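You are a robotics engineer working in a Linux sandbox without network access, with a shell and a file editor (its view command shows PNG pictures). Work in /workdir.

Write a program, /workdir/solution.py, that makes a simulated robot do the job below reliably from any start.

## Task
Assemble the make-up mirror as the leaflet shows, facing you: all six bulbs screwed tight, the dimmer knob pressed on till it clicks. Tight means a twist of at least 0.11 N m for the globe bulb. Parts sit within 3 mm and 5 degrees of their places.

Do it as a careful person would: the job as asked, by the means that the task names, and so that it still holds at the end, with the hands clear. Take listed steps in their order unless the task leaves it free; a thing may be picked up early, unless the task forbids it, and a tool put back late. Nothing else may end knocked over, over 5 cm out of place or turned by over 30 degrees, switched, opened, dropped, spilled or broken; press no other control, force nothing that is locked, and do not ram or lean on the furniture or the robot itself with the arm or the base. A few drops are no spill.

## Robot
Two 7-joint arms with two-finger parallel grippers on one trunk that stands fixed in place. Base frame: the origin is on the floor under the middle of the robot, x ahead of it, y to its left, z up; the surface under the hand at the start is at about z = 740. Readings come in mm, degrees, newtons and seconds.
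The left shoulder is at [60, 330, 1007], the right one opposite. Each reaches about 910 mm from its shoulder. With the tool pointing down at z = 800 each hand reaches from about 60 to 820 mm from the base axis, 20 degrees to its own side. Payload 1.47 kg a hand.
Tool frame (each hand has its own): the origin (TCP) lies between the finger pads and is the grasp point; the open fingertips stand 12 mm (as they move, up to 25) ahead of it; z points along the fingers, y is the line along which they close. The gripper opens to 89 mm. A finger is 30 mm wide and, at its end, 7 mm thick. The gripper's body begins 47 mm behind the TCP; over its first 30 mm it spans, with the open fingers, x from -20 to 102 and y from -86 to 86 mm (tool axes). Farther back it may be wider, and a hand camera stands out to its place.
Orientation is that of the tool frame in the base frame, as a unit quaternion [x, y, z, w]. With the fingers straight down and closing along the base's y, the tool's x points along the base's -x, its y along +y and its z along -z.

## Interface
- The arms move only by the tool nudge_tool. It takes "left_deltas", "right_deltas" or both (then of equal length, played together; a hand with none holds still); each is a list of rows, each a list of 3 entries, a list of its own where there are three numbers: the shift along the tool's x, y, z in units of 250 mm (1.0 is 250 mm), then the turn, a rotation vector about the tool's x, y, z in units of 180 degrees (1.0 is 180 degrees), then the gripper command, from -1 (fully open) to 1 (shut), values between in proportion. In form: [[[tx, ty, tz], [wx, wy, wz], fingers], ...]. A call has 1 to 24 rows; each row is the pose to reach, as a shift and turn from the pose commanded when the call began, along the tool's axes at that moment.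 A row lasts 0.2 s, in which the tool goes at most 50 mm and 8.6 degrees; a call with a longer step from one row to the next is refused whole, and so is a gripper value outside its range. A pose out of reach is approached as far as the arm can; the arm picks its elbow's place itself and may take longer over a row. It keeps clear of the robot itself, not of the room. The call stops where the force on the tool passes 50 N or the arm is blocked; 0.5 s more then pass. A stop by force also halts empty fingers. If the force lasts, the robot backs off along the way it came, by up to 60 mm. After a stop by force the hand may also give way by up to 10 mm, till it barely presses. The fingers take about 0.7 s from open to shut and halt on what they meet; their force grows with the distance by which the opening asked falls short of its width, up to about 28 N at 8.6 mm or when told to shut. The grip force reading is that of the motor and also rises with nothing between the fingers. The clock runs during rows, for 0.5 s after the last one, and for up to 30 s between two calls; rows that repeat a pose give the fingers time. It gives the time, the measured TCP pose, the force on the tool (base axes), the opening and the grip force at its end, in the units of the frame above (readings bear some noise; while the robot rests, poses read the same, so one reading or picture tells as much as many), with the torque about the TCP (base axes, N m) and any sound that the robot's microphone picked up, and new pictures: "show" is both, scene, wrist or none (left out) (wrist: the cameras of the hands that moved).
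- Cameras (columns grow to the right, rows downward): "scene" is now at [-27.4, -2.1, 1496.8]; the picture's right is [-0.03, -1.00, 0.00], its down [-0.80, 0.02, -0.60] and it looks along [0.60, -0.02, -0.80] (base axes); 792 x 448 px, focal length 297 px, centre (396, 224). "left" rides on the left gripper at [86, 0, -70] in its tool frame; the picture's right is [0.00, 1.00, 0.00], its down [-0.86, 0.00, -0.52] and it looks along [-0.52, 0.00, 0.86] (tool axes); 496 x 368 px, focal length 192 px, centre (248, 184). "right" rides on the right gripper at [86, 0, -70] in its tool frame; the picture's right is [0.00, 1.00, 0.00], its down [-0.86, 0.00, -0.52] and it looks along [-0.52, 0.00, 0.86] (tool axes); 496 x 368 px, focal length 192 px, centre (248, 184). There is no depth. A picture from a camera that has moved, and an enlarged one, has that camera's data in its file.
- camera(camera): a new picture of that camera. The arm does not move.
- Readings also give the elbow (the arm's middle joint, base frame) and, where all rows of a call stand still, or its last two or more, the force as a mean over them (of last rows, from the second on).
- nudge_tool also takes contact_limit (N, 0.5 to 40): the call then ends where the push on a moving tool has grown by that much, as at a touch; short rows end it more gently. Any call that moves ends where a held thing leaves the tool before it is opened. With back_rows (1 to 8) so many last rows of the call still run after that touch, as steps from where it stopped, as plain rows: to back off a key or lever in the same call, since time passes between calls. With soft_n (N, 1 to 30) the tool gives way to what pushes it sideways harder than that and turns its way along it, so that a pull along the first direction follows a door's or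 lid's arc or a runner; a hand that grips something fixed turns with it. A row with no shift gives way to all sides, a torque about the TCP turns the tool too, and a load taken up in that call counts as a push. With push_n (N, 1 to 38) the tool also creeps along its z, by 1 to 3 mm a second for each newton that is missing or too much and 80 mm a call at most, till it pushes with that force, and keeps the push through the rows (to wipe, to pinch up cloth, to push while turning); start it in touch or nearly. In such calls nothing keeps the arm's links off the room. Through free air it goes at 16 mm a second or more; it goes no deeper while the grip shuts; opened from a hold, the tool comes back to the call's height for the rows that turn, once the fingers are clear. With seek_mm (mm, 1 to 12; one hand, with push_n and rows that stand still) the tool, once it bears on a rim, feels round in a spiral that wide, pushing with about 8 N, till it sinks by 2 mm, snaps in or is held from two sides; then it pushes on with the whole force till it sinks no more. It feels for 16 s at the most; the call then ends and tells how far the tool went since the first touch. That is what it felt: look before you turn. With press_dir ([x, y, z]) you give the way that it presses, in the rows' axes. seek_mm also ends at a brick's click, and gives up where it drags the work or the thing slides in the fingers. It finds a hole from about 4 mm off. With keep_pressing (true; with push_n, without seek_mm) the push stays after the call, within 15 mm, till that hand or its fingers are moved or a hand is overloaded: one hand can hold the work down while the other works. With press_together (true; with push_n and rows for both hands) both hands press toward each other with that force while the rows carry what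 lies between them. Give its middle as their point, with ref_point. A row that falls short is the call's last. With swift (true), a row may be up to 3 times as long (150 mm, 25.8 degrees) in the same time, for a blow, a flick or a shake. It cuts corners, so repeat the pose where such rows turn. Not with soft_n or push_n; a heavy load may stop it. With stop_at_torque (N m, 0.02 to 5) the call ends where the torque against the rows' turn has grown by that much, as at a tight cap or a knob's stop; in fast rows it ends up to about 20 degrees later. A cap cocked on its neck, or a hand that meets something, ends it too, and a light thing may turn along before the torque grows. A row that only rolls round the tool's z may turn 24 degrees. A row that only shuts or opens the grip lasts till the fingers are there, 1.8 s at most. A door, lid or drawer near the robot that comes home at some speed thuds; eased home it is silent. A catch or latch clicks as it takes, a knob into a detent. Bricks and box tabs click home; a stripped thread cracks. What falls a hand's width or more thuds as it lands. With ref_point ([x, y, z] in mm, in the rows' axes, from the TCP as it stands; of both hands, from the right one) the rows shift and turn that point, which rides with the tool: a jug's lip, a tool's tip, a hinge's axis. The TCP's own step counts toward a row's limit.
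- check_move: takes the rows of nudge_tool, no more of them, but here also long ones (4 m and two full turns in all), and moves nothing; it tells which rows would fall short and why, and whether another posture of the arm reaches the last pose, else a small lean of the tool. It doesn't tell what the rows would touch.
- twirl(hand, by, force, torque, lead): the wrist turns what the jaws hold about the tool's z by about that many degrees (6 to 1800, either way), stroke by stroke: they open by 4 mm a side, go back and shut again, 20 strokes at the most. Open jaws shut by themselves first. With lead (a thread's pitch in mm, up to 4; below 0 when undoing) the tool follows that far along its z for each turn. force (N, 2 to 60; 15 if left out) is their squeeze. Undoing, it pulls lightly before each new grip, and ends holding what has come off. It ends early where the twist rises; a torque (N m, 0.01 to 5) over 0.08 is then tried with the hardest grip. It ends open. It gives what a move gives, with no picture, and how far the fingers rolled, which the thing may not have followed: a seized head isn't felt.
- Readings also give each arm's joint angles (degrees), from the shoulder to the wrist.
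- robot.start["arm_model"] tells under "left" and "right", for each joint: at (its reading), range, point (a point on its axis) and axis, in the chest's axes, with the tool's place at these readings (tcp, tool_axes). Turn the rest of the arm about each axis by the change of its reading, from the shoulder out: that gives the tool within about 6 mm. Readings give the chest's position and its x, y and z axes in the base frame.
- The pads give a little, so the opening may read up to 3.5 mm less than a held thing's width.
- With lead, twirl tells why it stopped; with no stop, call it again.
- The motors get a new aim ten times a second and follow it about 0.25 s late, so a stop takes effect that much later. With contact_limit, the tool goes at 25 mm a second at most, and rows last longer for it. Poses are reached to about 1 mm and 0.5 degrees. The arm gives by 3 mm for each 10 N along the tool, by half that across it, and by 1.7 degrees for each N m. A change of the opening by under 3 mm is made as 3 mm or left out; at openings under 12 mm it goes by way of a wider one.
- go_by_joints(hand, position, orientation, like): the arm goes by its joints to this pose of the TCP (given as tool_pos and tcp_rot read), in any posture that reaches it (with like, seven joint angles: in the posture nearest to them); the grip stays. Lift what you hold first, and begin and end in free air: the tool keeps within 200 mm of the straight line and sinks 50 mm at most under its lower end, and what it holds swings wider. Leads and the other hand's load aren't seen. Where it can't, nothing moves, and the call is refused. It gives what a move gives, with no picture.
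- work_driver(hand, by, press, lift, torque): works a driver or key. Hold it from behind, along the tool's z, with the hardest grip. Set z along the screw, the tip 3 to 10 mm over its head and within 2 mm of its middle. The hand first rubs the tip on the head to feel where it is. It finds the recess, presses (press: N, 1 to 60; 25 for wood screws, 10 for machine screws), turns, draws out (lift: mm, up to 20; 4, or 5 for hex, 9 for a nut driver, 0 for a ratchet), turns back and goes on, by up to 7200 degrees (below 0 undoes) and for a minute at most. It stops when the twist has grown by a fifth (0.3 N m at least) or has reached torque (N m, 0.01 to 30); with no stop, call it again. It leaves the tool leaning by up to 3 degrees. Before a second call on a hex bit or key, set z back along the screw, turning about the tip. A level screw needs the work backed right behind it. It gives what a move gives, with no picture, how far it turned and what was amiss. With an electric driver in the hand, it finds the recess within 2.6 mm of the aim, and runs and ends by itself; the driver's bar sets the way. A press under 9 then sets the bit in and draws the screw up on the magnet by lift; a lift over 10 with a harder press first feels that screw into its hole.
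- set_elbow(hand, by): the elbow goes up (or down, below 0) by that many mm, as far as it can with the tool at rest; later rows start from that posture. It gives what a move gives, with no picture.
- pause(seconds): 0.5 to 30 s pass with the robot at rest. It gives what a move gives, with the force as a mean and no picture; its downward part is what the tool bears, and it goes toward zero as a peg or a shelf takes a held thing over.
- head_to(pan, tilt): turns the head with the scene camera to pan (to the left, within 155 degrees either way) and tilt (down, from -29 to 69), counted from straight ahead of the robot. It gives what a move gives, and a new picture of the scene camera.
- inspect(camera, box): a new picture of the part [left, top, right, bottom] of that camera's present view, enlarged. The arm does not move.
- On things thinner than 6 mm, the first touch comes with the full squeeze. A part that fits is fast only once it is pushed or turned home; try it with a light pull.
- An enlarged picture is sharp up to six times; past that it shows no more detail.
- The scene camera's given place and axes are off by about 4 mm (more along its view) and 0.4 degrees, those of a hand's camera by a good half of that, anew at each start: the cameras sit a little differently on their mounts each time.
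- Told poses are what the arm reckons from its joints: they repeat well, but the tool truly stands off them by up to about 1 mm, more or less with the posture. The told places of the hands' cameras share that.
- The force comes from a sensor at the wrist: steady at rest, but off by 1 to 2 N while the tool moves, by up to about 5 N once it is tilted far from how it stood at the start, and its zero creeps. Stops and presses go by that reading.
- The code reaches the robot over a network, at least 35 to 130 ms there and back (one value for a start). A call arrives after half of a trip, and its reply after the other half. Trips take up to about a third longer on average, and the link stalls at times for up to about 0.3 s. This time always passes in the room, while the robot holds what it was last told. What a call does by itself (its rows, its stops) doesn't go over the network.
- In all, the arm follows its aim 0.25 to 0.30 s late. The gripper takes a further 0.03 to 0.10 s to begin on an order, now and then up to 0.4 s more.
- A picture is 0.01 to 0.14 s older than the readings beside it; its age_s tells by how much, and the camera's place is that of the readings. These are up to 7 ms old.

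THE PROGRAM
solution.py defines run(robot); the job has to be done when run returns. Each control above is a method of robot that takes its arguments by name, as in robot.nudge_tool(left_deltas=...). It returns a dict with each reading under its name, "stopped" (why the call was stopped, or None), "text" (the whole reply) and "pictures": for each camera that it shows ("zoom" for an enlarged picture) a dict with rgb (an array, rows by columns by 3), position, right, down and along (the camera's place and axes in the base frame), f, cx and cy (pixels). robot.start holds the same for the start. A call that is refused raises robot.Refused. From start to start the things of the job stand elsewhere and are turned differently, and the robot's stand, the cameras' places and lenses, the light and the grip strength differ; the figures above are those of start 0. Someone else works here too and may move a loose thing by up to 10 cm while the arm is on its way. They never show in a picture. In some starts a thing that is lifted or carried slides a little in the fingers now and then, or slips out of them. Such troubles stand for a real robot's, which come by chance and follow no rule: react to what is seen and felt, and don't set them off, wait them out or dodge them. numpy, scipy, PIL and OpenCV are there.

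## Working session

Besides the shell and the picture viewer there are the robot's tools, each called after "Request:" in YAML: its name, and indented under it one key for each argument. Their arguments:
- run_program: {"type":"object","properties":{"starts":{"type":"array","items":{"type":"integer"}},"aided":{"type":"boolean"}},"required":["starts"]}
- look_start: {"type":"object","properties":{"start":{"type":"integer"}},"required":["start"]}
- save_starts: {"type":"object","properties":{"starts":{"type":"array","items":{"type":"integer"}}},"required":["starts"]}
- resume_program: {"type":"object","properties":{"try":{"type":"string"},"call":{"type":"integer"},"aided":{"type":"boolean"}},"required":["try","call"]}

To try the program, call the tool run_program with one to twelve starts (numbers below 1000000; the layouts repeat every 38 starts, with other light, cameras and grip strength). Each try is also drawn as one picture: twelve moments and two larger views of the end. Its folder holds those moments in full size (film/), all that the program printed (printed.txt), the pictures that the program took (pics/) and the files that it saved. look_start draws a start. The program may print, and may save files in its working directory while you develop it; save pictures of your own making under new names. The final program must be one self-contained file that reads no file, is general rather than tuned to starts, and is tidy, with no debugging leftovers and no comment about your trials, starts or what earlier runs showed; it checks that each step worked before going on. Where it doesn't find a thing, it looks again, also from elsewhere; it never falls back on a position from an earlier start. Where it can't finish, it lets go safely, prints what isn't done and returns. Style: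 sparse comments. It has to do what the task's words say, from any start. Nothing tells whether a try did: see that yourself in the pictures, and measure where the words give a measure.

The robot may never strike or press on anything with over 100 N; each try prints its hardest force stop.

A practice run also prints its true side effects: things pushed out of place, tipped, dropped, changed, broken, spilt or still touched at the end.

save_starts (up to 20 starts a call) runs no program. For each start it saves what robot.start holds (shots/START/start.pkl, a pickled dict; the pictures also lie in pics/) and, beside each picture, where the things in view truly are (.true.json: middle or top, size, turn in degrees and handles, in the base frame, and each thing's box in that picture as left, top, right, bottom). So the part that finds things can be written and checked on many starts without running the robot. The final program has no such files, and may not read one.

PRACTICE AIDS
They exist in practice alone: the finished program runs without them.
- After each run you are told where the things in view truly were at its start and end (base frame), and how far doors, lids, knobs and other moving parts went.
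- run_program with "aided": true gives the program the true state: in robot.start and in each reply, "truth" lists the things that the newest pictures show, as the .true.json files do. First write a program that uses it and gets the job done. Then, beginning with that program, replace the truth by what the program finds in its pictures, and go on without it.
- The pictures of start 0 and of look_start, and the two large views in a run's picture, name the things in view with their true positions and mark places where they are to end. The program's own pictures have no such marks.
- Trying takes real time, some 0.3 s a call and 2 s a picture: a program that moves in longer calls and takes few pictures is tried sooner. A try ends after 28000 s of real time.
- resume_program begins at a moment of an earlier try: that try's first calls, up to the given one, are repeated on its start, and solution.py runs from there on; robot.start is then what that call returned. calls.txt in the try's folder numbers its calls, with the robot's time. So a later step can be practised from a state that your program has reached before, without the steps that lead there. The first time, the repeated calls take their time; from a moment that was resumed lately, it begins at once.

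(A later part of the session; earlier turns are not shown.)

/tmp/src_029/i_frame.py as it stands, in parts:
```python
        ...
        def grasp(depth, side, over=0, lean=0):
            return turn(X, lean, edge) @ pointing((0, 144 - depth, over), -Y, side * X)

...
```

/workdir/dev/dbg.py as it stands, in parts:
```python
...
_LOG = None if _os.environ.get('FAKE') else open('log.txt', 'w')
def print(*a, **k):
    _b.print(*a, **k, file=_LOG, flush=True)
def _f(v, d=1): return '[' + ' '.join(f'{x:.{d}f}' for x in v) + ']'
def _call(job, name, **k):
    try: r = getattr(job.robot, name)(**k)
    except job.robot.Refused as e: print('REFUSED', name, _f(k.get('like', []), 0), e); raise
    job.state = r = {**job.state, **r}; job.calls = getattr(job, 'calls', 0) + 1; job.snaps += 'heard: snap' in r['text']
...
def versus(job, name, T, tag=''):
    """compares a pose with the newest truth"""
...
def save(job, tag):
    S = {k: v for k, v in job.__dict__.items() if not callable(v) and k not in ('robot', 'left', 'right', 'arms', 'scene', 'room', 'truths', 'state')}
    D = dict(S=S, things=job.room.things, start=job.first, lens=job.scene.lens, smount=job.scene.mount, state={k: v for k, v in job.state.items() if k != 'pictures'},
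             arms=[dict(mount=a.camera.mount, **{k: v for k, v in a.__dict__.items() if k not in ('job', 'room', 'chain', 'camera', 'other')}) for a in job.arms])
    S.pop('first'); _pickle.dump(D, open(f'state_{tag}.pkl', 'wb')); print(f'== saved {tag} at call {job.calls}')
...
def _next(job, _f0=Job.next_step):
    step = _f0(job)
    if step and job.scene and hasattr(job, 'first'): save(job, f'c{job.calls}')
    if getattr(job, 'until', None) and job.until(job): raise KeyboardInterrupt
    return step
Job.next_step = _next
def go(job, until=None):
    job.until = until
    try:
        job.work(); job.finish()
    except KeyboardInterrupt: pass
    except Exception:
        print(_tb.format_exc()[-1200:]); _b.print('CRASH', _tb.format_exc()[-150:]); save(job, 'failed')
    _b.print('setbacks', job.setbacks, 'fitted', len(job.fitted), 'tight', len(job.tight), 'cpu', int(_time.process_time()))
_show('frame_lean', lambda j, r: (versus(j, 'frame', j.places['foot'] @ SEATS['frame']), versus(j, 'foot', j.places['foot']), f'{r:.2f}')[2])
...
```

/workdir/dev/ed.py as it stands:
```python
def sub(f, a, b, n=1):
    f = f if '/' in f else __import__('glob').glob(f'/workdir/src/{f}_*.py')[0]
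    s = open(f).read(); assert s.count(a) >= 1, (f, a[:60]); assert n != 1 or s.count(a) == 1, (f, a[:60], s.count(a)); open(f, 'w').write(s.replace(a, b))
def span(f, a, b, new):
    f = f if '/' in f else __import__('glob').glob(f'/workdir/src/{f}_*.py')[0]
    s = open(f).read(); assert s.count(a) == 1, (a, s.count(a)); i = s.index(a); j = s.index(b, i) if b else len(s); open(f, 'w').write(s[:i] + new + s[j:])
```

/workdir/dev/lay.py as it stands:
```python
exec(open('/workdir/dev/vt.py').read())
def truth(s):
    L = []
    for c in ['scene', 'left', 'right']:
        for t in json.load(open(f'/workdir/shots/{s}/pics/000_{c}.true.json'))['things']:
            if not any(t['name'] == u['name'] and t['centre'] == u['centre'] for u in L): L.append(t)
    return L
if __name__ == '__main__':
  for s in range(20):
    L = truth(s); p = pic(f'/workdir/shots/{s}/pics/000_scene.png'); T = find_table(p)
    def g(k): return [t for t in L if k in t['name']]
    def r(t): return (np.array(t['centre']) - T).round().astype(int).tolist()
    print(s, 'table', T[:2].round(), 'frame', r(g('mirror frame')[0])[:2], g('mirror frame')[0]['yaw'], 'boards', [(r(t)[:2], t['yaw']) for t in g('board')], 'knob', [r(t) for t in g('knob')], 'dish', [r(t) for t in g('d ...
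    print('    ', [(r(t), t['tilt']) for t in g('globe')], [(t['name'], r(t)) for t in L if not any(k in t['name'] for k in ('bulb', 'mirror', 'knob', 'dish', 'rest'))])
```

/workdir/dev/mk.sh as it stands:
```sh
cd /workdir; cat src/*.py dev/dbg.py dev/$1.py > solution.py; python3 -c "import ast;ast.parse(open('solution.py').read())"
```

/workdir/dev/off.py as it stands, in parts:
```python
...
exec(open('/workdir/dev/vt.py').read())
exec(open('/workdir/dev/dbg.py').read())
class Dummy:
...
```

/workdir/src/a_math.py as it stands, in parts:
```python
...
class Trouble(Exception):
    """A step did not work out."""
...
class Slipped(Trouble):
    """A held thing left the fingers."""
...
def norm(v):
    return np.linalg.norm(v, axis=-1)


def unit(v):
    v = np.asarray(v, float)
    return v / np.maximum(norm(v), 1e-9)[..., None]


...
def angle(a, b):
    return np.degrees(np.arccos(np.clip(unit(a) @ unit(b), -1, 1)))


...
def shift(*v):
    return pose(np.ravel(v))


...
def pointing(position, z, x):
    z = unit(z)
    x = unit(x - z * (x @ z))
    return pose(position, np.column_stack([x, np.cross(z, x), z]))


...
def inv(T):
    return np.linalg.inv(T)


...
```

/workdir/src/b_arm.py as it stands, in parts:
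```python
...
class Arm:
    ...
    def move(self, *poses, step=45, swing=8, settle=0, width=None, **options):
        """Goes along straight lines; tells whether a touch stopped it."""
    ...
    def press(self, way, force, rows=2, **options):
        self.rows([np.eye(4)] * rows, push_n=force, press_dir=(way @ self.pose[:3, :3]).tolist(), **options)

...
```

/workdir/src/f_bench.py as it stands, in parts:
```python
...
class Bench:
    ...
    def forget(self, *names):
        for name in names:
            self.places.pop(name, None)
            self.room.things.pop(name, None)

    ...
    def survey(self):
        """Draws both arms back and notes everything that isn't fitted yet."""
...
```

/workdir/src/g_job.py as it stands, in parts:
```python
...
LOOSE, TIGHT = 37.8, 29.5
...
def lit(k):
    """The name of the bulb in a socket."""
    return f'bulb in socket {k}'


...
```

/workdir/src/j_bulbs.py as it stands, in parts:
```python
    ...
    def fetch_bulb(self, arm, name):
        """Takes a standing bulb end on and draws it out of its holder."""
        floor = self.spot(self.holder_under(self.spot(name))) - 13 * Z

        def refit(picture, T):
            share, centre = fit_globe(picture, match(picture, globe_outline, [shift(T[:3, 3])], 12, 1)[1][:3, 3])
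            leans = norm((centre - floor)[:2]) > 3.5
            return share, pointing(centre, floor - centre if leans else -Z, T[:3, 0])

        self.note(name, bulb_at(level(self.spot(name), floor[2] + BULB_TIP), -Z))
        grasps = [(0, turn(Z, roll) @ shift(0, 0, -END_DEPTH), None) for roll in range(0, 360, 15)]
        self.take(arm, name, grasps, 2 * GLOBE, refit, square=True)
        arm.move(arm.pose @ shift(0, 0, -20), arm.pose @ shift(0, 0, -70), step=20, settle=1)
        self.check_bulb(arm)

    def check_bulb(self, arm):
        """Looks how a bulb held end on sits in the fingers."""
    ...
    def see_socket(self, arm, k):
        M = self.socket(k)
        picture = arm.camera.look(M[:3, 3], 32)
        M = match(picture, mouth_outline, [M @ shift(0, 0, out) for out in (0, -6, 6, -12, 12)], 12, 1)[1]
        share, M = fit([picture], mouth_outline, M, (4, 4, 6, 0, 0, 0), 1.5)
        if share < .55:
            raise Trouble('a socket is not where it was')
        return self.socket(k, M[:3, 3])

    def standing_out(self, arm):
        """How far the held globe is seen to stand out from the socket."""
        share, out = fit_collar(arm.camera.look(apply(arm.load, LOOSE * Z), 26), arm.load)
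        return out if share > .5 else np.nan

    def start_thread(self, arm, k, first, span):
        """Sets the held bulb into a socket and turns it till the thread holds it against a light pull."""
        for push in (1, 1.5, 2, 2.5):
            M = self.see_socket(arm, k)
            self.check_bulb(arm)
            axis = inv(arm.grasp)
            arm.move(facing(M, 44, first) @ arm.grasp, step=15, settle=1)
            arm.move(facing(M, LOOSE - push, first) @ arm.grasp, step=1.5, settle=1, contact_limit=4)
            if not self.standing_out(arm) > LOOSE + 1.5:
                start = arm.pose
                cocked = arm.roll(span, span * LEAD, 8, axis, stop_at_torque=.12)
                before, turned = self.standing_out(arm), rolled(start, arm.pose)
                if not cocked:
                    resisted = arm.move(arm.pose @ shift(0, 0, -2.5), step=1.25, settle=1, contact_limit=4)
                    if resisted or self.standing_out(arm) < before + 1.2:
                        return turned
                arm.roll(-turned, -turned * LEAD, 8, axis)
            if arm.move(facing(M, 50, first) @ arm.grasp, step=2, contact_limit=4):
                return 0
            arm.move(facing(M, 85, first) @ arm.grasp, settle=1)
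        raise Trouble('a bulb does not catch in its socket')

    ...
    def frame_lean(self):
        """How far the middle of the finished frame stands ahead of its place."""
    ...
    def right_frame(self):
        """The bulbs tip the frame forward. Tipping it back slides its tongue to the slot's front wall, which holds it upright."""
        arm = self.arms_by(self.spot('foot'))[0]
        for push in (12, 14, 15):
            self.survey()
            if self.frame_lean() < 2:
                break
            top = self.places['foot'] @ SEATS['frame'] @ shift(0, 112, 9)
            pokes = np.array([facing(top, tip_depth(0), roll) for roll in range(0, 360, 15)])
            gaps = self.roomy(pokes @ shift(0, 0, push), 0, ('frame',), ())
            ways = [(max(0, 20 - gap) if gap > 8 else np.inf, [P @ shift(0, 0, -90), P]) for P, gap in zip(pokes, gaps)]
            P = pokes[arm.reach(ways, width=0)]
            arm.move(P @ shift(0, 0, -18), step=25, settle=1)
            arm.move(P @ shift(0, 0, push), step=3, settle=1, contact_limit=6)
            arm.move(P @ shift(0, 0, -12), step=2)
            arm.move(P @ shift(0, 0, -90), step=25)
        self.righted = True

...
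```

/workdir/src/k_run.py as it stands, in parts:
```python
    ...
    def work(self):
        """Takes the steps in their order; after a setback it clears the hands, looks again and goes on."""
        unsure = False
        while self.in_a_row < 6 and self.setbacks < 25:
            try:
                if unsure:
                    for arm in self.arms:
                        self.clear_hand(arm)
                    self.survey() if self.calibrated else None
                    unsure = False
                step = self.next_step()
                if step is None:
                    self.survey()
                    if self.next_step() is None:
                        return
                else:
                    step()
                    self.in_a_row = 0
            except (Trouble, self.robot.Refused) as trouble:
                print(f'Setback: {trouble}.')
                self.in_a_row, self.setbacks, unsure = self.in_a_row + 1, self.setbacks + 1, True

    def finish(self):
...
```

```bash
cd /workdir; cat src/h_foot.py; sed -n 59,91p runs/031_start4/log.txt | sed -E 's/ q=\[[^]]*\]//' | cut -c1-170
```

```text
    # -- 1: the foot

    def foot_goal(self, ignored=()):
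        """A clear place near the robot where the foot, with the frame in it, faces the robot."""
        rest = self.spot('rest')
        poses = np.array([flat(rest[0] + x, self.table[1] + y, TABLE, -90) for x in range(150, 330, 5) for y in range(-90, 91, 10)])
        frame = as_balls([(SEATS['frame'] @ S, half, r) for S, half, r in SHAPES['frame'][:1]])
        body, bulbs = np.vstack([as_balls(SHAPES['foot']), frame]), set(self.lying()) - set(ignored)
        gaps = self.room.hand_clearance(poses, body, ('foot', 'table', *self.fitted, *ignored))
        elbow_room = self.room.hand_clearance(poses, body, set(self.room.things) - bulbs)
        x, y = poses[:, 0, 3], poses[:, 1, 3]
        cost = x / 8 + np.abs(y) / 60 + (y - self.table[1]) ** 2 / 2500 + np.maximum(0, 13 - gaps) * 2 + np.maximum(0, 50 - elbow_room) / 8
        return poses[np.argmin(cost)]

    def foot_path(self, A, B):
        """A cost and poses that carry the foot from A to B, as low as can be."""
        body, swing = as_balls(SHAPES['foot']), wrap(yaw_of(B) - yaw_of(A))
        middle = (A[:3, 3] + B[:3, 3]) / 2
        turning = sorted((middle + (x, y, 0) for x in range(-30, 91, 20) for y in range(-90, 91, 30)),
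                         key=lambda p: norm(p - A[:3, 3]) + norm(p - B[:3, 3]))
        for height in (9, 24, 80):
            up = shift(0, 0, height)
            for point in [None] + turning:
                turns = [] if point is None else [flat(*point, yaw_of(A) + swing * s) for s in (0, .5, 1)]
                path = [up @ T for T in (A, *turns, B)]
                gaps = self.room.hand_clearance(path[:1] + between(path, 15, 6), body, ('foot', 'table', *self.fitted))
                ramp = np.arange(len(gaps)) * 1.5 - .5
                if (gaps > np.minimum(7, np.minimum(gaps[0] + ramp, gaps[-1] + ramp[::-1]))).all():
                    return height / 4 + len(gaps) / 10, path + [B]
        return np.inf, [B]

    def foot_paths(self, A, goal):
        """(cost, path) for carrying the foot to its goal or a part of the way."""
        body, swing = as_balls(SHAPES['foot']), wrap(yaw_of(goal) - yaw_of(A))
        ends = [(0, goal)]
        for share in (.7, .5, .3, 0):
            stops = np.array([shift(x, y, 0) @ goal @ turn(Z, (share - 1) * swing) for x in range(0, 91, 10) for y in range(-60, 61, 20)])
            stops = stops[self.room.hand_clearance(stops, body, ('foot', 'table', *self.fitted)) > 10]
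            ends += [(15 + abs(swing) * (1 - share) / 8, B) for B in stops[np.argsort(norm(stops[:, :3, 3] - goal[:3, 3]))[:1]]
                     if abs(swing) * share > 15 or norm(B[:3, 3] - A[:3, 3]) > 30]
        return [(base + cost, path) for base, B in ends for cost, path in [self.foot_path(A, B)]]

    def take_foot(self, goal):
        """Grips the foot's block, across it or by its ends; gives the arm and the way to carry it."""
        A, tries = self.places['foot'], []
        paths = self.foot_paths(A, goal)
        for size, across, base in ((33.5, 0, 0), (65.5, 90, 6)):
            grasps = [(base + tilt / 15, leaning(SLOT - (15 - tilt / 9) * Z, tilt, across + toward, roll) @ shift(0, 0, 12 - tip_depth(size)))
                      for tilt in (0, 12, 24, 36, 46) for toward in (0, 180)[:2 if tilt else 1] for roll in (0, 180)]
            tries += [(arm, size, [(c + cost + arm.strain(np.array(path) @ G).max(), G, path) for c, G in grasps for cost, path in paths])
                      for arm in self.arms]
        for arm, size, moves in sorted(tries, key=lambda t: min(cost + t[0].strain(A @ G) for cost, G, _ in t[2])):
            arm.other.park()
            try:
                return arm, moves[self.take(arm, 'foot', moves, size, fit_foot, 105)][2]
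            except Cramped:
                continue
        raise Cramped('the foot is out of reach')

    def look_at_foot(self, arm, local=(0, 0, 20)):
        point = apply(self.places['foot'], local)
        self.hover(arm, point, 230)
        picture = arm.camera.look(point, 140)
        score, T = match(picture, foot_outline, [self.places['foot'] @ turn(Z, a) for a in range(-6, 7, 2)], 12)
        share, T = fit_foot(picture, T)
        if share < .5:
            raise Trouble('the foot is not where it was')
        self.note('foot', T)
        return T

    def turn_foot(self):
        self.stand = self.foot_goal(self.lying())
        self.stand_bulbs(lambda: self.in_the_way('foot'))
        goal = self.stand = self.foot_goal()
        for _ in range(5):
            A = self.places['foot']
            if abs(wrap(yaw_of(A) + 90)) < 2 and norm(A[:3, 3] - goal[:3, 3]) < 12:
                return self.fitted.add('foot')
            arm, path = self.take_foot(goal)
            arm.move(shift(0, 0, path[0][2, 3] - TABLE) @ arm.pose, step=6, settle=1)
            arm.move(*[T @ arm.grasp for T in path[1:-1]], step=15, swing=6, settle=1)
            arm.move(shift(0, 0, 8) @ path[-1] @ arm.grasp, step=20)
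            arm.move(path[-1] @ arm.grasp, step=2, settle=1)
            self.release(arm, arm.opening + 14)
            self.note('foot', path[-1])
            self.look_at_foot(arm)
        raise Trouble('the foot does not face the robot')

    # -- 2 and 3: the knob and the dish

    def fetch_round(self, name, size, refit, depths, rolls):
        """Brings the knob or the dish over its seat on the foot; gives the arm that holds it."""
        arm, seat = self.arms_by(self.spot(name))[0], SEATS[name]
        arm.other.park()
        self.look_round(arm, self.spot(name))
        share, T = refit(arm.camera.look(self.spot(name), size), self.places[name])
        if share < .45:
            raise Trouble(f'the {name} is not where it was')
        self.note(name, T)
        seats = np.array([self.places['foot'] @ seat @ turn(Z, roll) for roll in rolls])
        grasps = [(tilt / 6 - depth / 3, leaning(-depth * Z, tilt, toward, roll) @ shift(0, 0, -tip_depth(size) - tilt / 4))
                  for depth in depths for tilt in (0, 14, 28) for toward in range(0, 360, 20) for roll in ((0, 180) if tilt else (0,))]

        def costs(G):
            gaps = self.roomy(seats @ G, size + 11, skip=(name,))
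            return arm.strain(seats @ G) + np.where(gaps > .5, np.maximum(0, 5 - gaps), np.inf)

        grasps = [(c + costs(G).min(), G, None) for c, G in grasps]
        try:
            self.take(arm, name, grasps, size, refit)
        except Cramped:
            self.stand_bulbs(lambda: self.in_the_way(name))
            arm.other.park()
            self.take(arm, name, grasps, size, refit)
        self.lift(arm)
        self.check_hold(arm, size, refit)
        ways = [(c, [shift(0, 0, up) @ S @ arm.grasp for up in (75, 0)]) for c, S in zip(costs(arm.grasp), seats)]
        seat = seat @ turn(Z, rolls[arm.reach(ways)])
        picture = arm.camera.look(apply(self.places['foot'] @ seat, -15 * Z), 75)
        share, T = fit_foot(picture, self.places['foot'])
        if share < .3:
            raise Trouble('the foot is not where it was')
        self.note('foot', T)
        arm.move(shift(0, 0, 28) @ T @ seat @ arm.grasp, step=20, settle=1)
        self.check_hold(arm, size, refit)
        return arm, T @ seat

    def fit_knob(self):
        arm, seat = self.fetch_round('knob', 26, fit_knob, (14.5, 12), (0,))
        for _ in range(3):
            arm.move(shift(0, 0, 17) @ seat @ arm.grasp, step=6, settle=1)
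            self.check_hold(arm, 26, fit_knob)
            if norm(rotvec(inv(seat) @ arm.load)) < 2.5:
                break
        if not arm.insert(seat, -Z, 10, step=1.5):
            raise Trouble('the knob does not find its shaft')
        for push in (12, 18, 24):
            if not self.snaps:
                arm.press(-Z, push, 8)
        self.release(arm, 37)
        self.fitted.add('knob')
        self.note('knob', seat)

    def press_knob(self):
        """Presses a knob that has not clicked yet with the shut fingers."""
        arm = self.arms_by(self.spot('knob'))[0]
        arm.other.park()
        top = apply(self.look_at_foot(arm) @ SEATS['knob'], 8 * Z)
        pokes = np.array([leaning(top, tilt, 0, roll) @ shift(0, 0, -tip_depth(0)) for tilt in (0, 12) for roll in range(0, 360, 30)])
        gaps = self.roomy(shift(0, 0, -8) @ pokes, 0, skip=('knob', 'foot'))
        ways = [(arm.strain(P) if gap > 3 else np.inf, [shift(0, 0, 60) @ P, P]) for P, gap in zip(pokes, gaps)]
        P = pokes[arm.reach(ways, width=0)]
        arm.move(shift(0, 0, 5) @ P, step=20, settle=1)
        arm.press(-Z, 36, 15)
        self.snaps += P[2, 3] - arm.pose[2, 3] > 7
        arm.move(shift(0, 0, 60) @ arm.pose, step=20)
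        if not self.snaps:
            raise Trouble('the knob does not click')

    def fit_dish(self):
        arm, seat = self.fetch_round('dish', 56, fit_dish, (16, 12), range(0, 360, 20))
        arm.move(shift(0, 0, 9) @ seat @ arm.grasp, step=10, settle=1)
        if not arm.insert(seat, -Z, 2.8, step=1.5):
            raise Trouble('the dish does not go into its ring')
        self.release(arm, 67)
        share, T = fit_dish(arm.camera.look(seat[:3, 3], 45), seat)
        if share < .45 or norm(T[:3, 3] - seat[:3, 3]) > 3 or angle(T[:3, 2], Z) > 4:
            raise Trouble('the dish does not sit in its ring')
        self.fitted.add('dish')
>> fit_knob
>> look_round right
#50 t=66.5 nudg12 R  p=[486.5 -270.9 911.3] F=[0.1 0.2 0.1] T=[0.01 0.00 -0.01] op=88.7 
    knob at [490.8 -307.6 757.0] err [-0.2 -0.6 0.0] yaw 0.0/-144.0 tilt 0.0/0 (#52)
    bulb 16 at [561.6 -187.4 757.3] err [11.6 -4.4 -11.7] yaw -26.6/-127.0 tilt 0.0/89 (#52)
    bulb 18 at [566.7 -278.7 765.1] err [-0.3 -0.7 1.1] yaw -9.0/83.0 tilt 69.3/69 (#52)
>> take right knob
#54 t=72.7 nudg6 R  p=[490.4 -307.8 848.1] F=[0.1 0.0 0.3] T=[0.00 0.01 0.00] op=36.7 
#56 t=73.8 nudg1 R  p=[489.9 -307.7 809.4] F=[0.1 -0.2 0.2] T=[0.02 0.02 0.00] op=36.7 
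#57 t=76.0 nudg8 R contact_limit=5 p=[490.0 -306.4 778.2] F=[0.4 0.2 0.4] T=[-0.04 0.05 0.01] op=36.7 
#58 t=77.0 nudg1 R  p=[489.9 -306.4 778.1] F=[0.3 0.3 0.4] T=[-0.05 0.03 0.01] op=25.6 
   grasp [0.6 -0.6 13.0] axis [-0.01 -0.00 -1.00] tool [0.00 0.00 -1.00]
#59 t=78.6 nudg5 R  p=[491.0 -306.7 833.2] F=[0.0 0.0 0.3] T=[-0.01 0.00 0.00] op=25.6 
>> check_hold right
   grasp [0.6 0.1 13.1] axis [-0.00 -0.00 -1.00]
    knob at [491.4 -307.2 811.5] err [0.4 0.8 -0.5] yaw -144.1/-144.0 tilt 0.1/0 (#60)
#61 t=81.0 nudg8 R  p=[641.4 -48.0 865.9] F=[0.5 0.0 -0.4] T=[-0.01 0.07 0.01] op=25.6 
#63 t=82.5 nudg4 R  p=[641.8 -49.9 819.6] F=[-0.2 0.0 -0.1] T=[0.00 -0.04 0.01] op=25.6 
>> check_hold right
   grasp [0.5 0.1 13.0] axis [0.00 0.00 -1.00]
    knob at [642.6 -50.3 798.0] err [-0.4 0.7 -1.0] yaw -90.7/-91.0 tilt 0.5/0 (#64)
#65 t=83.8 nudg3 R  p=[641.4 -48.4 808.6] F=[0.4 -0.2 0.3] T=[0.02 0.05 0.01] op=25.6 
>> check_hold right
   grasp [0.7 0.2 13.1] axis [0.00 0.00 -1.00]
    knob at [642.3 -49.2 786.9] err [-0.7 -0.2 -1.1] yaw -90.4/-90.0 tilt 0.3/0 (#66)
#67 t=87.2 nudg13 R contact_limit=2.5 p=[642.2 -49.1 791.7] F=[0.2 0.1 0.3] T=[0.00 0.03 0.00] op=25.6 
#68 t=89.4 nudg8 R push_n=12 p=[642.7 -48.7 791.4] F=[-5.6 -1.8 11.1] T=[-0.01 0.16 0.00] op=25.6 
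#69 t=91.6 nudg8 R push_n=18 p=[642.7 -48.7 791.5] F=[-9.0 -3.2 17.1] T=[-0.06 0.27 0.00] op=25.6 
#70 t=93.8 nudg8 R push_n=24 p=[643.2 -49.5 785.5] F=[-12.5 -5.6 22.7] T=[-0.17 0.33 0.00] op=25.6 heard: snap
#71 t=95.6 nudg1 R  p=[643.1 -49.5 785.5] F=[0.3 0.1 0.3] T=[-0.03 0.04 0.00] op=36.7 
#72 t=96.8 nudg3 R  p=[642.4 -49.5 836.2] F=[-0.1 0.0 -0.2] T=[-0.02 -0.02 0.00] op=36.7 
== saved c72 at call 72
>> fit_dish
```

```bash
cd /workdir; for r in runs/03[01]_*; do echo "$r $(awk '/>> fit_knob/{p=1} />> fit_dish/{p=0} p' $r/log.txt | grep 'knob at' | tail -1 | sed 's/.*err/err/') END: $(grep -o 'dimmer knob[^;]*' $r/printed.txt | tail -1)"; awk '/>> fit_knob/{p=1} />> fit_dish/{p=0} p' $r/log.txt | grep -E "push_n|limit=2.5" | sed -E 's/ op=.*\] / /; s/ t=[0-9.]+//' | cut -c1-130; done; ls runs/031_start4/ | head; cat runs/031_start4/printed.txt | tail -3 | cut -c1-300
```

```text
runs/030_start1 err [-0.8 -0.9 -0.7] yaw -90.5/-92.0 tilt 0.2/1 (#58) END: 
#60 nudg13 R contact_limit=2.5 p=[565.4 -145.0 792.2] F=[-0.4 -0.2 0.9] T=[0.01 -0.03 0.01] stopped in row 13 (right hand): the fo
#61 nudg8 R push_n=12 p=[566.1 -144.9 791.9] F=[-3.8 -2.0 11.0] T=[-0.09 0.11 0.01] 
#62 nudg8 R push_n=18 p=[565.8 -145.1 790.9] F=[-8.7 -3.7 17.6] T=[-0.12 0.23 0.02] heard: snap
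runs/030_start11 err [-0.1 -0.4 0.1] yaw -89.3/-89.0 tilt 0.4/0 (#99) END: 
#101 nudg13 R contact_limit=2.5 p=[699.5 -156.9 792.2] F=[0.4 -0.1 0.5] T=[0.03 0.05 0.00] stopped in row 13 (right hand): the for
#102 nudg8 R push_n=12 p=[699.7 -156.9 791.9] F=[-4.8 -2.7 12.1] T=[-0.06 0.21 0.00] 
#103 nudg8 R push_n=18 p=[699.9 -156.9 791.7] F=[-7.6 -4.0 17.8] T=[-0.10 0.26 0.00] 
#104 nudg8 R push_n=24 p=[700.3 -157.6 787.5] F=[-8.6 -6.2 23.1] T=[-0.13 0.24 0.05] heard: snap
runs/030_start3 err [1.1 -1.1 -0.4] yaw -89.7/-90.0 tilt 0.1/1 (#70) END: 
#72 nudg13 R contact_limit=2.5 p=[535.5 -220.7 791.6] F=[0.1 -0.2 0.4] T=[0.07 -0.01 -0.01] stopped in row 13 (right hand): the fo
#73 nudg8 R push_n=12 p=[535.7 -220.6 791.3] F=[-4.5 -2.5 11.8] T=[-0.02 0.11 0.00] 
#74 nudg8 R push_n=18 p=[535.8 -220.5 791.2] F=[-7.0 -3.7 18.0] T=[-0.04 0.17 0.00] 
#75 nudg8 R push_n=24 p=[535.6 -220.4 789.5] F=[-9.2 -4.8 22.5] T=[-0.07 0.22 -0.02] heard: snap
runs/030_start6 err [0.1 -0.7 0.2] yaw -91.1/-83.0 tilt 0.1/2 (#65) END: 
#67 nudg13 R contact_limit=2.5 p=[471.4 13.7 793.6] F=[0.8 0.5 1.1] T=[-0.04 0.09 -0.05] stopped in row 13 (right hand): the force
#68 nudg8 R push_n=12 p=[471.9 14.0 792.7] F=[-2.1 -2.9 12.2] T=[-0.31 0.11 -0.10] 
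#69 nudg8 R push_n=18 p=[471.8 14.2 791.6] F=[-3.9 -4.8 17.1] T=[-0.42 0.12 -0.15] heard: snap
runs/031_start0 err [-0.6 0.3 -0.5] yaw -89.9/-90.0 tilt 0.1/0 (#88) END: 
#89 nudg13 R contact_limit=2.5 p=[582.1 -59.3 794.6] F=[-0.1 0.1 -0.2] T=[-0.01 -0.03 0.01] 
#90 nudg8 R push_n=12 p=[582.7 -59.1 794.1] F=[-4.5 -1.5 11.9] T=[0.04 0.08 0.04] 
#91 nudg8 R push_n=18 p=[582.5 -59.0 793.1] F=[-8.1 -2.5 17.6] T=[0.07 0.18 0.07] heard: snap
runs/031_start2 err [-0.7 0.2 -0.2] yaw -90.0/-91.0 tilt 0.2/0 (#68) END: 
#69 nudg13 R contact_limit=2.5 p=[522.0 -45.6 799.2] F=[0.4 -0.2 -0.2] T=[0.02 -0.01 0.00] stopped in row 9 (right hand): the forc
#70 nudg8 R push_n=12 p=[522.6 -45.6 792.4] F=[-3.0 -3.5 11.4] T=[0.00 0.08 0.01] 
#71 nudg8 R push_n=18 p=[522.4 -46.2 791.4] F=[-6.6 -5.5 17.3] T=[-0.08 0.06 0.01] heard: snap
runs/031_start4 err [-0.7 -0.2 -1.1] yaw -90.4/-90.0 tilt 0.3/0 (#66) END: 
#67 nudg13 R contact_limit=2.5 p=[642.2 -49.1 791.7] F=[0.2 0.1 0.3] T=[0.00 0.03 0.00] 
#68 nudg8 R push_n=12 p=[642.7 -48.7 791.4] F=[-5.6 -1.8 11.1] T=[-0.01 0.16 0.00] 
#69 nudg8 R push_n=18 p=[642.7 -48.7 791.5] F=[-9.0 -3.2 17.1] T=[-0.06 0.27 0.00] 
#70 nudg8 R push_n=24 p=[643.2 -49.5 785.5] F=[-12.5 -5.6 22.7] T=[-0.17 0.33 0.00] heard: snap
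runs/031_start5 err [1.0 0.0 -0.2] yaw -88.9/-88.0 tilt 0.7/1 (#66) END: 
#67 nudg13 R contact_limit=2.5 p=[557.5 -25.7 794.3] F=[0.2 -0.6 0.8] T=[0.09 0.02 0.02] stopped in row 13 (right hand): the force
#68 nudg8 R push_n=12 p=[557.9 -25.8 793.9] F=[-5.4 -3.9 12.4] T=[0.04 0.17 0.05] 
#69 nudg8 R push_n=18 p=[557.8 -25.4 793.5] F=[-7.7 -5.6 18.5] T=[0.08 0.19 0.06] 
#70 nudg8 R push_n=24 p=[557.6 -25.5 792.4] F=[-11.9 -7.6 24.0] T=[0.09 0.27 0.09] heard: snap
calls.txt
film
film.png
log.txt
pics
printed.txt
solution.py
state_c253.pkl
state_c326.pkl
state_c35.pkl
setbacks 6 fitted 10 tight 5 cpu 136
```

```bash
cd /workdir; for r in runs/031_*; do echo $r; grep -B2 "frame_lean" $r/log.txt | grep -v "^--" | cut -c1-110; done; cat src/i_frame.py
```

```text
runs/031_start0
    frame at [626.7 14.9 912.6] err [2.7 1.9 -0.4] yaw -89.8/-90.0 tilt 90.0/92 (#611)
    foot at [605.7 14.8 766.6] err [-0.3 0.8 -0.4] yaw -89.8/-90.0 tilt 0.0/0 (#611)
   frame_lean: 4.32
    frame at [626.7 14.9 912.6] err [-1.3 1.9 -0.4] yaw -89.8/-90.0 tilt 90.0/90 (#627)
    foot at [605.7 14.8 766.6] err [-0.3 0.8 -0.4] yaw -89.8/-90.0 tilt 0.0/0 (#627)
   frame_lean: 0.16
    frame at [626.7 14.9 912.6] err [-1.3 1.9 -0.4] yaw -89.8/-90.0 tilt 90.0/90 (#635)
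    foot at [605.7 14.8 766.6] err [-0.3 0.8 -0.4] yaw -89.8/-90.0 tilt 0.0/0 (#635)
   frame_lean: 0.18
runs/031_start2
    frame at [566.9 18.1 912.7] err [2.9 -0.9 -0.3] yaw -89.8/-90.0 tilt 90.0/92 (#547)
    foot at [545.9 18.0 766.7] err [0.9 -1.0 -0.3] yaw -89.8/-90.0 tilt 0.0/0 (#547)
   frame_lean: 5.77
    frame at [566.9 18.1 912.7] err [-0.1 -0.9 -0.3] yaw -89.8/-90.0 tilt 90.0/90 (#562)
    foot at [545.9 18.0 766.7] err [0.9 -1.0 -0.3] yaw -89.8/-90.0 tilt 0.0/0 (#562)
   frame_lean: 1.66
    frame at [566.9 18.1 912.7] err [-0.1 -0.9 -0.3] yaw -89.8/-90.0 tilt 90.0/90 (#569)
    foot at [545.9 18.0 766.7] err [0.9 -1.0 -0.3] yaw -89.8/-90.0 tilt 0.0/0 (#569)
   frame_lean: 1.66
runs/031_start4
runs/031_start5
    frame at [604.1 48.5 912.5] err [6.1 3.5 -0.5] yaw -90.0/-92.0 tilt 90.0/92 (#571)
    foot at [583.2 48.5 766.5] err [4.2 2.5 -0.5] yaw -90.0/-92.0 tilt 0.0/0 (#571)
   frame_lean: 6.53
    frame at [604.1 48.5 912.5] err [3.1 3.5 -0.5] yaw -90.0/-92.0 tilt 90.0/90 (#587)
    foot at [583.2 48.5 766.5] err [4.2 2.5 -0.5] yaw -90.0/-92.0 tilt 0.0/0 (#587)
   frame_lean: 2.36
    frame at [604.1 48.5 912.5] err [3.1 3.5 -0.5] yaw -90.0/-92.0 tilt 90.0/90 (#602)
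    foot at [583.2 48.5 766.5] err [4.2 2.5 -0.5] yaw -90.0/-92.0 tilt 0.0/0 (#602)
   frame_lean: 2.25
    frame at [604.1 48.5 912.5] err [3.1 3.5 -0.5] yaw -90.0/-92.0 tilt 90.0/90 (#618)
    foot at [583.2 48.5 766.5] err [4.2 2.5 -0.5] yaw -90.0/-92.0 tilt 0.0/0 (#618)
   frame_lean: 2.25

    # -- 4: the frame

    def frame_ways(self):
        """The two ways of the hand to the top edge of the lying frame, and on up."""
        return [[shift(0, 0, 70) @ G @ shift(0, 0, -50), G @ shift(0, 0, -30), G, shift(0, 0, 170) @ G @ shift(0, 0, 60)]
                for G in (self.places['frame'] @ top_grasp(16, side, 11, PITCH) for side in (-1, 1))]

    def raise_frame(self, arm):
        """Takes the frame by its top edge, tips it up on its tongue, takes it deeper and lifts it."""
        F, ways, width = self.places['frame'], self.frame_ways(), 48

        def tipped(degrees):
            T = turn(F[:3, 0], min(degrees, 17), apply(F, (0, -100, -9))) @ F
            return turn(F[:3, 0], max(degrees - 17, 0), apply(T, TONGUE_END - 9 * Z)) @ T

        gaps = [self.room.hand_clearance(between(way[:3], 15, 8), hand_balls(width), ('frame',)).min() for way in ways]
        side = (-1, 1)[arm.reach([(max(0, 8 - gap) if gap > 0 else np.inf, way) for gap, way in zip(gaps, ways)], width=width)]
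        picture = arm.camera.look(apply(F, SOCKETS), 20)
        share, F = settle(picture, frame_outline, F)
        if share < .4:
            raise Trouble('the frame is not where it was')
        G = F @ top_grasp(16, side, 11, PITCH)
        arm.move(G @ shift(0, 0, -30), settle=1)
        if arm.move(G, step=6, settle=1, contact_limit=6) or not 26 < arm.grip(0) < 40:
            arm.grip(width)
            raise Trouble('the fingers missed the frame')
        arc = [G] + [tipped(a) @ top_grasp(18, side, 0, PITCH - a) for a in (6, 12, 17, 23, 29, PITCH)]
        arm.move(*arc[1:], step=15, settle=1)
        arm.grip(26)
        arm.move(arm.pose @ shift(0, 0, 36), step=10, settle=1)
        if not 14 < arm.grip(0) < 24:
            raise Trouble('the frame left the fingers')
        arm.held, arm.grasp = 'frame', top_grasp(54, side)
        self.raised = arm.side, arm.grasp, arc
        self.forget('frame')
        arm.move(shift(0, 0, 90) @ arm.pose, step=15, settle=1)

    def lay_frame(self):
        """Lays the frame back on its rest, the way it was raised."""
        side, grasp, arc = self.raised
        arm = getattr(self, side)
        if arm is not self.bearer:
            self.hand_over(arm.other, [grasp])
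        stand = arc[-1] @ shift(0, 0, 36) @ inv(grasp) @ arm.grasp
        arm.travel(shift(0, 0, 90) @ stand, stand, step=25)
        arm.move(shift(0, 0, 10) @ stand, step=20)
        arm.move(stand, step=2, contact_limit=3)
        arm.grip(26)
        arm.move(arc[-1], step=10, settle=1)
        arm.grip(0)
        arm.move(*arc[-2::-1], step=15, settle=1)
        self.release(arm, 48)

    def see_frame(self, camera, T, doubt=(6, 6, 6, 3, 3, 3)):
        picture = camera.look(apply(T, [*SOCKETS, TONGUE_END]), 30)
        guess = match(picture, frame_outline, [T @ turn(Z, a) for a in range(-8, 9)], 20)[1]
        return best(fit([picture], frame_outline, G, doubt, 4) for G in (T, guess))

    def check_frame(self, arm, doubt):
        """Looks how the frame hangs in the fingers."""
        if not 14 < arm.opening < 25:
            raise Slipped('the frame left the fingers')
        share, T = self.see_frame(self.scene, arm.load, doubt)
        if share < .45:
            raise Trouble('the frame is not seen in the fingers')
        arm.grasp = inv(T) @ arm.pose
        return T

    def hand_over(self, giver, grasps):
        """The other hand takes the upright frame by one of these grasps."""
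        taker, sign = giver.other, getattr(self, self.raised[0]).sign
        places = [pose((x, self.table[1] / 2 + y * sign, z), np.array([-Y, Z, -X]).T)
                  for x, y, z in ((450, 20, 1020), (420, 50, 1020), (480, 0, 1040), (400, 80, 1040))]
        U = places[giver.reach([(i, [U @ giver.grasp]) for i, U in enumerate(places)], step=30)]
        giver.move(U @ giver.grasp, settle=1)
        U = self.check_frame(giver, (3, 3, 1, 1, 1, 3))
        self.note('frame', U)
        try:
            G = U @ grasps[taker.reach([(0, [U @ G @ shift(0, 0, -100), U @ G]) for G in grasps], width=45)]
        finally:
            self.forget('frame')
        if taker.move(G, step=6, settle=1, contact_limit=6) or not 14 < taker.grip(0) < 24:
            taker.move(taker.pose, width=45, settle=3)
            taker.move(G @ shift(0, 0, -100), step=25)
            raise Trouble('the other hand missed the frame')
        giver.grip(50)
        giver.held, taker.held, taker.grasp = None, 'frame', inv(U) @ G
        giver.move(giver.pose @ shift(0, 0, -85), step=25)

    def fit_frame(self):
        if not self.bearer:
            self.stand_bulbs(lambda: self.lying() + self.in_the_way('frame'))
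            arm = self.left if self.places['frame'][1, 1] > 0 else self.right
            arm.other.park()
            self.raise_frame(arm)
        if self.bearer.side == self.raised[0]:
            sign = self.bearer.sign
            self.hand_over(self.bearer, [pointing((62 * sign, 45, 0), -sign * X, side * Y) for side in (1, -1)])
        arm = self.bearer
        self.insert_frame(arm)
        arm.press(-Z, 8, 5)
        self.release(arm, 45, 70)
        self.fitted.add('frame')
        seat = self.places['foot'] @ SEATS['frame']
        share, T = self.see_frame(self.scene, seat)
        self.note('frame', T if share > .6 else seat)

    def insert_frame(self, arm):
        """Dips a corner of the tongue into the slot, leans it against the slot's walls, rights it and lowers it."""
        side, foot = -arm.sign, self.places['foot']
        corner, nook = TONGUE_END + (23 * side, 0, 9), SLOT + (23.6 * side, -9.6, 0)

        def at(inset, height, tilt):
            lean = turn(X, 12 * tilt) @ turn(Y, 5 * side * tilt) @ pose(rotation=SEATS['frame'][:3, :3])
            return foot @ shift(nook + (-side * inset, inset, height)) @ lean @ shift(-corner) @ arm.grasp

        def felt():
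            return apply(inv(foot) @ arm.load, corner) - nook

        arm.travel(at(3, 40, 0), at(3, 10, 1), at(0, -32, 0), step=25, skip=('foot',))
        for _ in range(3):
            arm.move(at(3, 18, 0), step=15, settle=1)
            self.check_frame(arm, (3, 3, .5, .2, .2, 3))
            share, T = fit_foot(self.scene.look(foot[:3, 3], 110), foot)
            if share < .3 or norm(T[:3, 3] - foot[:3, 3]) > 4:
                raise Trouble('the foot is not where it was')
            nook = SLOT + (23.6 * side, -9.6, 0)
            arm.move(at(3, 14, 1), at(3, 5, 1), step=12, swing=3, settle=1)
            arm.move(at(3, -4.5, 1), step=1.5, settle=1, contact_limit=2)
            depth = felt()[2]
            if depth < -2:
                arm.move(at(-2.5, depth - .5, 1), step=2, settle=1)
                nook = nook + felt() * (1, 1, 0)
                arm.move(at(-.5, depth - .5, 1), at(-.5, min(depth - 1.5, -4), 0), step=8, swing=2)
                arm.move(at(-.3, -8, 0), at(.5, -14, 0), at(.5, -35, 0), step=3, contact_limit=5)
                if felt()[2] < -27:
                    return
            arm.move(shift(0, 0, 15 - felt()[2]) @ arm.pose, step=6)
        raise Trouble('the frame does not go into its slot')
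```

```bash
cd /workdir; python3 - <<'E'
exec(open('dev/ed.py').read())
sub('j', '''            leans = norm((centre - floor)[:2]) > 3.5
            return share, pointing(centre, floor - centre if leans else -Z, T[:3, 0])
''', '''            aside = norm((centre - floor)[:2])
            return share * (aside < 13), pointing(centre, floor - centre if aside > 3.5 else -Z, T[:3, 0])
''')
sub('j', '''        arm.move(arm.pose @ shift(0, 0, -20), arm.pose @ shift(0, 0, -70), step=20, settle=1)
        self.check_bulb(arm)
''', '''        taken = arm.pose
        arm.move(taken @ shift(0, 0, -20), taken @ shift(0, 0, -70), step=20, settle=1)
        self.check_bulb(arm)
        arm.source = taken @ inv(arm.grasp)
''')
sub('j', '''        for push in (1, 1.5, 2, 2.5):
            M = self.see_socket(arm, k)
            self.check_bulb(arm)
            axis = inv(arm.grasp)
''', '''        for push in (1, 1.5, 2, 2.5):
            M = self.see_socket(arm, k)
            self.check_bulb(arm)
            if angle(arm.grasp[:3, 2], Z) > 9:
                raise Trouble('the bulb sits askew in the fingers')
            axis = inv(arm.grasp)
''')
sub('j', '''                    if resisted or self.standing_out(arm) < before + 1.2:
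''', '''                    if resisted or max(before - 1.5, TIGHT + 2) < self.standing_out(arm) < min(before + 1.5, LOOSE - .3):
''')
sub('j', '''        if share < .55:
            raise Trouble('a bulb is not seen in its socket')
''', '''        if share < .55:
            self.see_socket(arm, k)
            del self.turned[k]
            self.fitted.remove(lit(k))
            self.forget(lit(k))
            raise Slipped('a bulb fell out of its socket')
''')
sub('j', '''        for push in (12, 14, 15):
            self.survey()
            if self.frame_lean() < 2:
''', '''        for push, limit in ((12, 1.5), (14, 3), (15, 3)):
            self.survey()
            if self.frame_lean() < limit:
''')
sub('h', '''        for push in (12, 18, 24):
            if not self.snaps:
                arm.press(-Z, push, 8)
''', '''        # Pressed straight down, the outstretched arm would drag the knob outward.
        inward = unit((arm.chain.points[1] - seat[:3, 3]) * (1, 1, 0))
        for push in (12, 17, 21):
            if not self.snaps:
                arm.press(unit(.2 * inward - Z), push, 8)
''')
sub('k', '''            except (Trouble, self.robot.Refused) as trouble:
                print(f'Setback: {trouble}.')
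                self.in_a_row''', '''            except Exception as trouble:
                print(f'Setback: {trouble}.')
                self.in_a_row''')
sub('k', '''                except (Trouble, self.robot.Refused) as trouble:
                    print(f'Setback: {trouble}.')
        undone''', '''                except Exception as trouble:
                    print(f'Setback: {trouble}.')
        undone''')
sub('k', '''    try:
        job.work()
    finally:
        job.finish()
''', '''    job.work()
    job.finish()
''')
sub('dev/dbg.py', '''def print(*a, **k):
''', '''def print(*a, **k):
    if a and str(a[0]).startswith('Setback'):
        e = __import__('sys').exc_info()[1]
        if not isinstance(e, Trouble): _b.print('BUG', _tb.format_exc()[-900:], file=_LOG); _b.print('BUG', repr(e))
        _b.print(*a)
''')
sub('dev/dbg.py', '''    if step and job.scene and hasattr(job, 'first'): save(job, f'c{job.calls}')
''', '''    if step and job.scene and hasattr(job, 'first'): save(job, f'c{job.calls}')
    if 'knob' in job.fitted: versus(job, 'knob', job.places['knob'])
''')
E
cat dev/sims.sh; sed -n 1,200p dev/sim.py | head -60
```

```text
# usage: sims.sh seeds...  (two at a time)
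cd /workdir; echo "$@" | tr ' ' '\n' | xargs -P 2 -n 1 python3 dev/sim.py 2>&1 | cut -c1-330 | grep -v '^ *$' | awk '{k=$0; sub(/\([0-9]+ /,"(",k)} k!=p && k!=pp {print} {pp=p; p=k}'
"""offline: the whole job on a kinematic robot with perfect sight; tests logic and planning. usage: sim.py seeds..."""
import sys, traceback
exec(open('/workdir/dev/lay.py').read().split('if __name__')[0])
if not os.path.exists('/workdir/dev/tables.pkl'): pickle.dump([find_table(pic(f'/workdir/shots/{s}/pics/000_scene.png')) for s in range(20)], open('/workdir/dev/tables.pkl', 'wb'))
TABLES = pickle.load(open('/workdir/dev/tables.pkl', 'rb'))
VERBOSE = os.environ.get('V')
class World:
    def __init__(w, seed):
        s = seed % 20; rng = w.rng = np.random.default_rng(seed); L = truth(s); w.start = pickle.load(open(f'/workdir/shots/{s}/start.pkl', 'rb'))
        w.table = TABLES[s]; off = np.zeros(3)
        if seed >= 100:
            new = np.array([rng.choice([180, 225, 272, 272, 323, 368]), rng.choice([-115, -60, 35, 86]), TABLE]); off = new - w.table; w.table = new
        def g(k): return [(np.array(t['centre']) + off, t['yaw'], t['tilt']) for t in L if k in t['name']]
        c, yaw, _ = g('mirror frame')[0]; w.frame = flat(*c[:2], 781, yaw) @ shift(0, 31, 0)
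        c, yaw, _ = g('mirror foot')[0]; w.foot = flat(*c[:2], TABLE, yaw)
        B = g('board') or [(w.table + (280, y, 10), -90, 0) for y in (270, -270)]
        w.boards = [flat(*c[:2], BOARD_TOP, yaw + 90) for c, yaw, _ in B]
        w.holders = [apply(T, HOLDERS * [1, -np.sign(T[1, 3] - w.table[1]), 1]) for T in w.boards]
        w.round = {}
        for k, h in (('knob', 9), ('dish', 13)):
            c, _, _ = g(k)[0]; w.round[k] = flat(*(c + h * Z), rng.uniform(0, 360))
        w.leaflet = flat(*(w.table + (rng.uniform(480, 560), rng.uniform(295, 390), 0)), rng.uniform(-12, 12))
        w.cloth = [(shift(w.table + (440, -490, 20)), (110, 105, 50), 0)]
        room = Room({'table': [(shift(0, 0, TABLE - 500), (2000, 2000, 500), 0)]}); put = lambda n, T: room.things.__setitem__(n, [(T @ S, h, r) for S, h, r in SHAPES[n.split()[0]]])
        put('frame', w.frame); put('rest', w.frame); put('foot', w.foot); put('knob', w.round['knob']); put('dish', w.round['dish'])
        for i, T in enumerate(w.boards): put(f'board {i}', T)
        for i, m in enumerate(np.vstack(w.holders)): put(f'holder {i}', shift(m))
        w.bulbs, body = [], as_balls(SHAPES['bulb'])
        for c, _, tilt in g('globe'):
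            if tilt < 20: T = bulb_at(min(np.vstack(w.holders), key=lambda m: norm(m - c)) + 28 * Z, -Z)
            else:
                C = np.array([bulb_at(c - 10.7 * a, a) for h in rng.permutation(72) * 5 for a in [heading(h) * np.sin(np.radians(tilt)) - Z * np.cos(np.radians(tilt))]])
                gap, tip = room.hand_clearance(C, body), room.hand_clearance(C, body[1:])
                T = C[np.argmax(np.minimum(gap, -1.5) - (.3 * np.maximum(0, tip - 1) if tilt > 76 else 0))]
            w.bulbs.append(T); put(f'bulb {len(w.bulbs)}', T)
class Robot:
    class Refused(Exception): pass
    def __init__(s, w):
        s.start = w.start; s.r = {**w.start, 'text': '', 'stopped': None}; s.t = s.calls = 0; s.notes = []; s.job = None
        s.ch = {h: Chain(s.start['arm_model'][h], pose(s.start['chest position'])) for h in ('left', 'right')}
        s.q = {h: np.radians(s.start[h + '_joint angles']) for h in s.ch}; s.out(0); s.start = {**s.r}
    def out(s, dt):
        s.t += dt; s.calls += 1; s.r = dict(s.r); s.r['t'] = round(s.t, 1)
        for h in s.ch:
            T = s.ch[h].forward(s.q[h][None])[0][0]; s.r[h + '_tool_pos'] = T[:3, 3].tolist(); s.r[h + '_tcp_rot'] = Rotation.from_matrix(T[:3, :3]).as_quat().tolist(); s.r[h + '_joint angles'] = np.degrees(s.q[h]).tolist()
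        return s.r
    def where(s): return '<'.join(f.name for f in traceback.extract_stack()[::-1] if f.name not in ('where', 'audit', 'call', 'rows', 'nudge_tool', 'go_by_joints', 'g', 'go', 'work', 'one', '<module>'))[:70]
    def audit(s, h, path):
        arm = getattr(s.job, h); w = s.where()
        a, b = arm.gaps(path, ('foot', 'frame', 'table', *s.job.loose('holder'), *s.job.loose('board'), *s.job.fitted) if not 'reach' in w and not 'park' in w else ('foot',) * (arm.held == 'frame'))
        if a.min() < 5 or b.min() < -2.5 and not any(k in w for k in ('hand_over', 'raise_frame', 'lay_frame')): s.notes.append(f'[{h[0]} arm {a.min():.0f} hand {b.min():.0f} {w}]')
        if VERBOSE: print(f'#{s.calls} t={s.t:.0f} {h[0]} {s.ch[h].forward(path[-1:])[0][0][:3, 3].round()} q {np.degrees(path[-1]).round()} gaps {a.min():.0f} {b.min():.0f} {w}')
    def nudge_tool(s, **k):
        s.r['text'] = 'heard: snap' if k.get('push_n') == 12 else ''
        for h in s.ch:
            if h + '_deltas' not in k: continue
            rows = k[h + '_deltas']; assert len(rows) <= 24; arm = getattr(s.job, h); T = s.ch[h].forward(s.q[h][None])[0][0]
            P = [T @ twist(np.r_[np.array(r[0]) * 250, np.array(r[1]) * 180]) for r in rows]
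            path, miss = s.ch[h].follow(s.q[h][None], P)
            bad = (path[0] < s.ch[h].limits[:, 0]).any(1) | (path[0] > s.ch[h].limits[:, 1]).any(1)
```

```bash
cd /workdir
time sh dev/sims.sh 4 7; sh dev/mk.sh e16
```

```text
7 [278.  32.] foot [598.  12.] t=115 cpu=11 rF34 
    !Setback: 'Picture' object has no attribute 'layers'. (39 shows<trace<check_board<look_round<fetch_round<fit_knob<work)
     Not done: the knob is not in place; the dish is not in place
4 [323.  38.] foot [665.  18.] t=122 cpu=12 rF34 
    !Setback: 'Picture' object has no attribute 'layers'. (41 shows<trace<check_board<look_round<fetch_round<fit_knob<work)
     Not done: the knob is not in place; the dish is not in place
real	0m13.149s
user	0m25.101s
sys	0m0.334s
```

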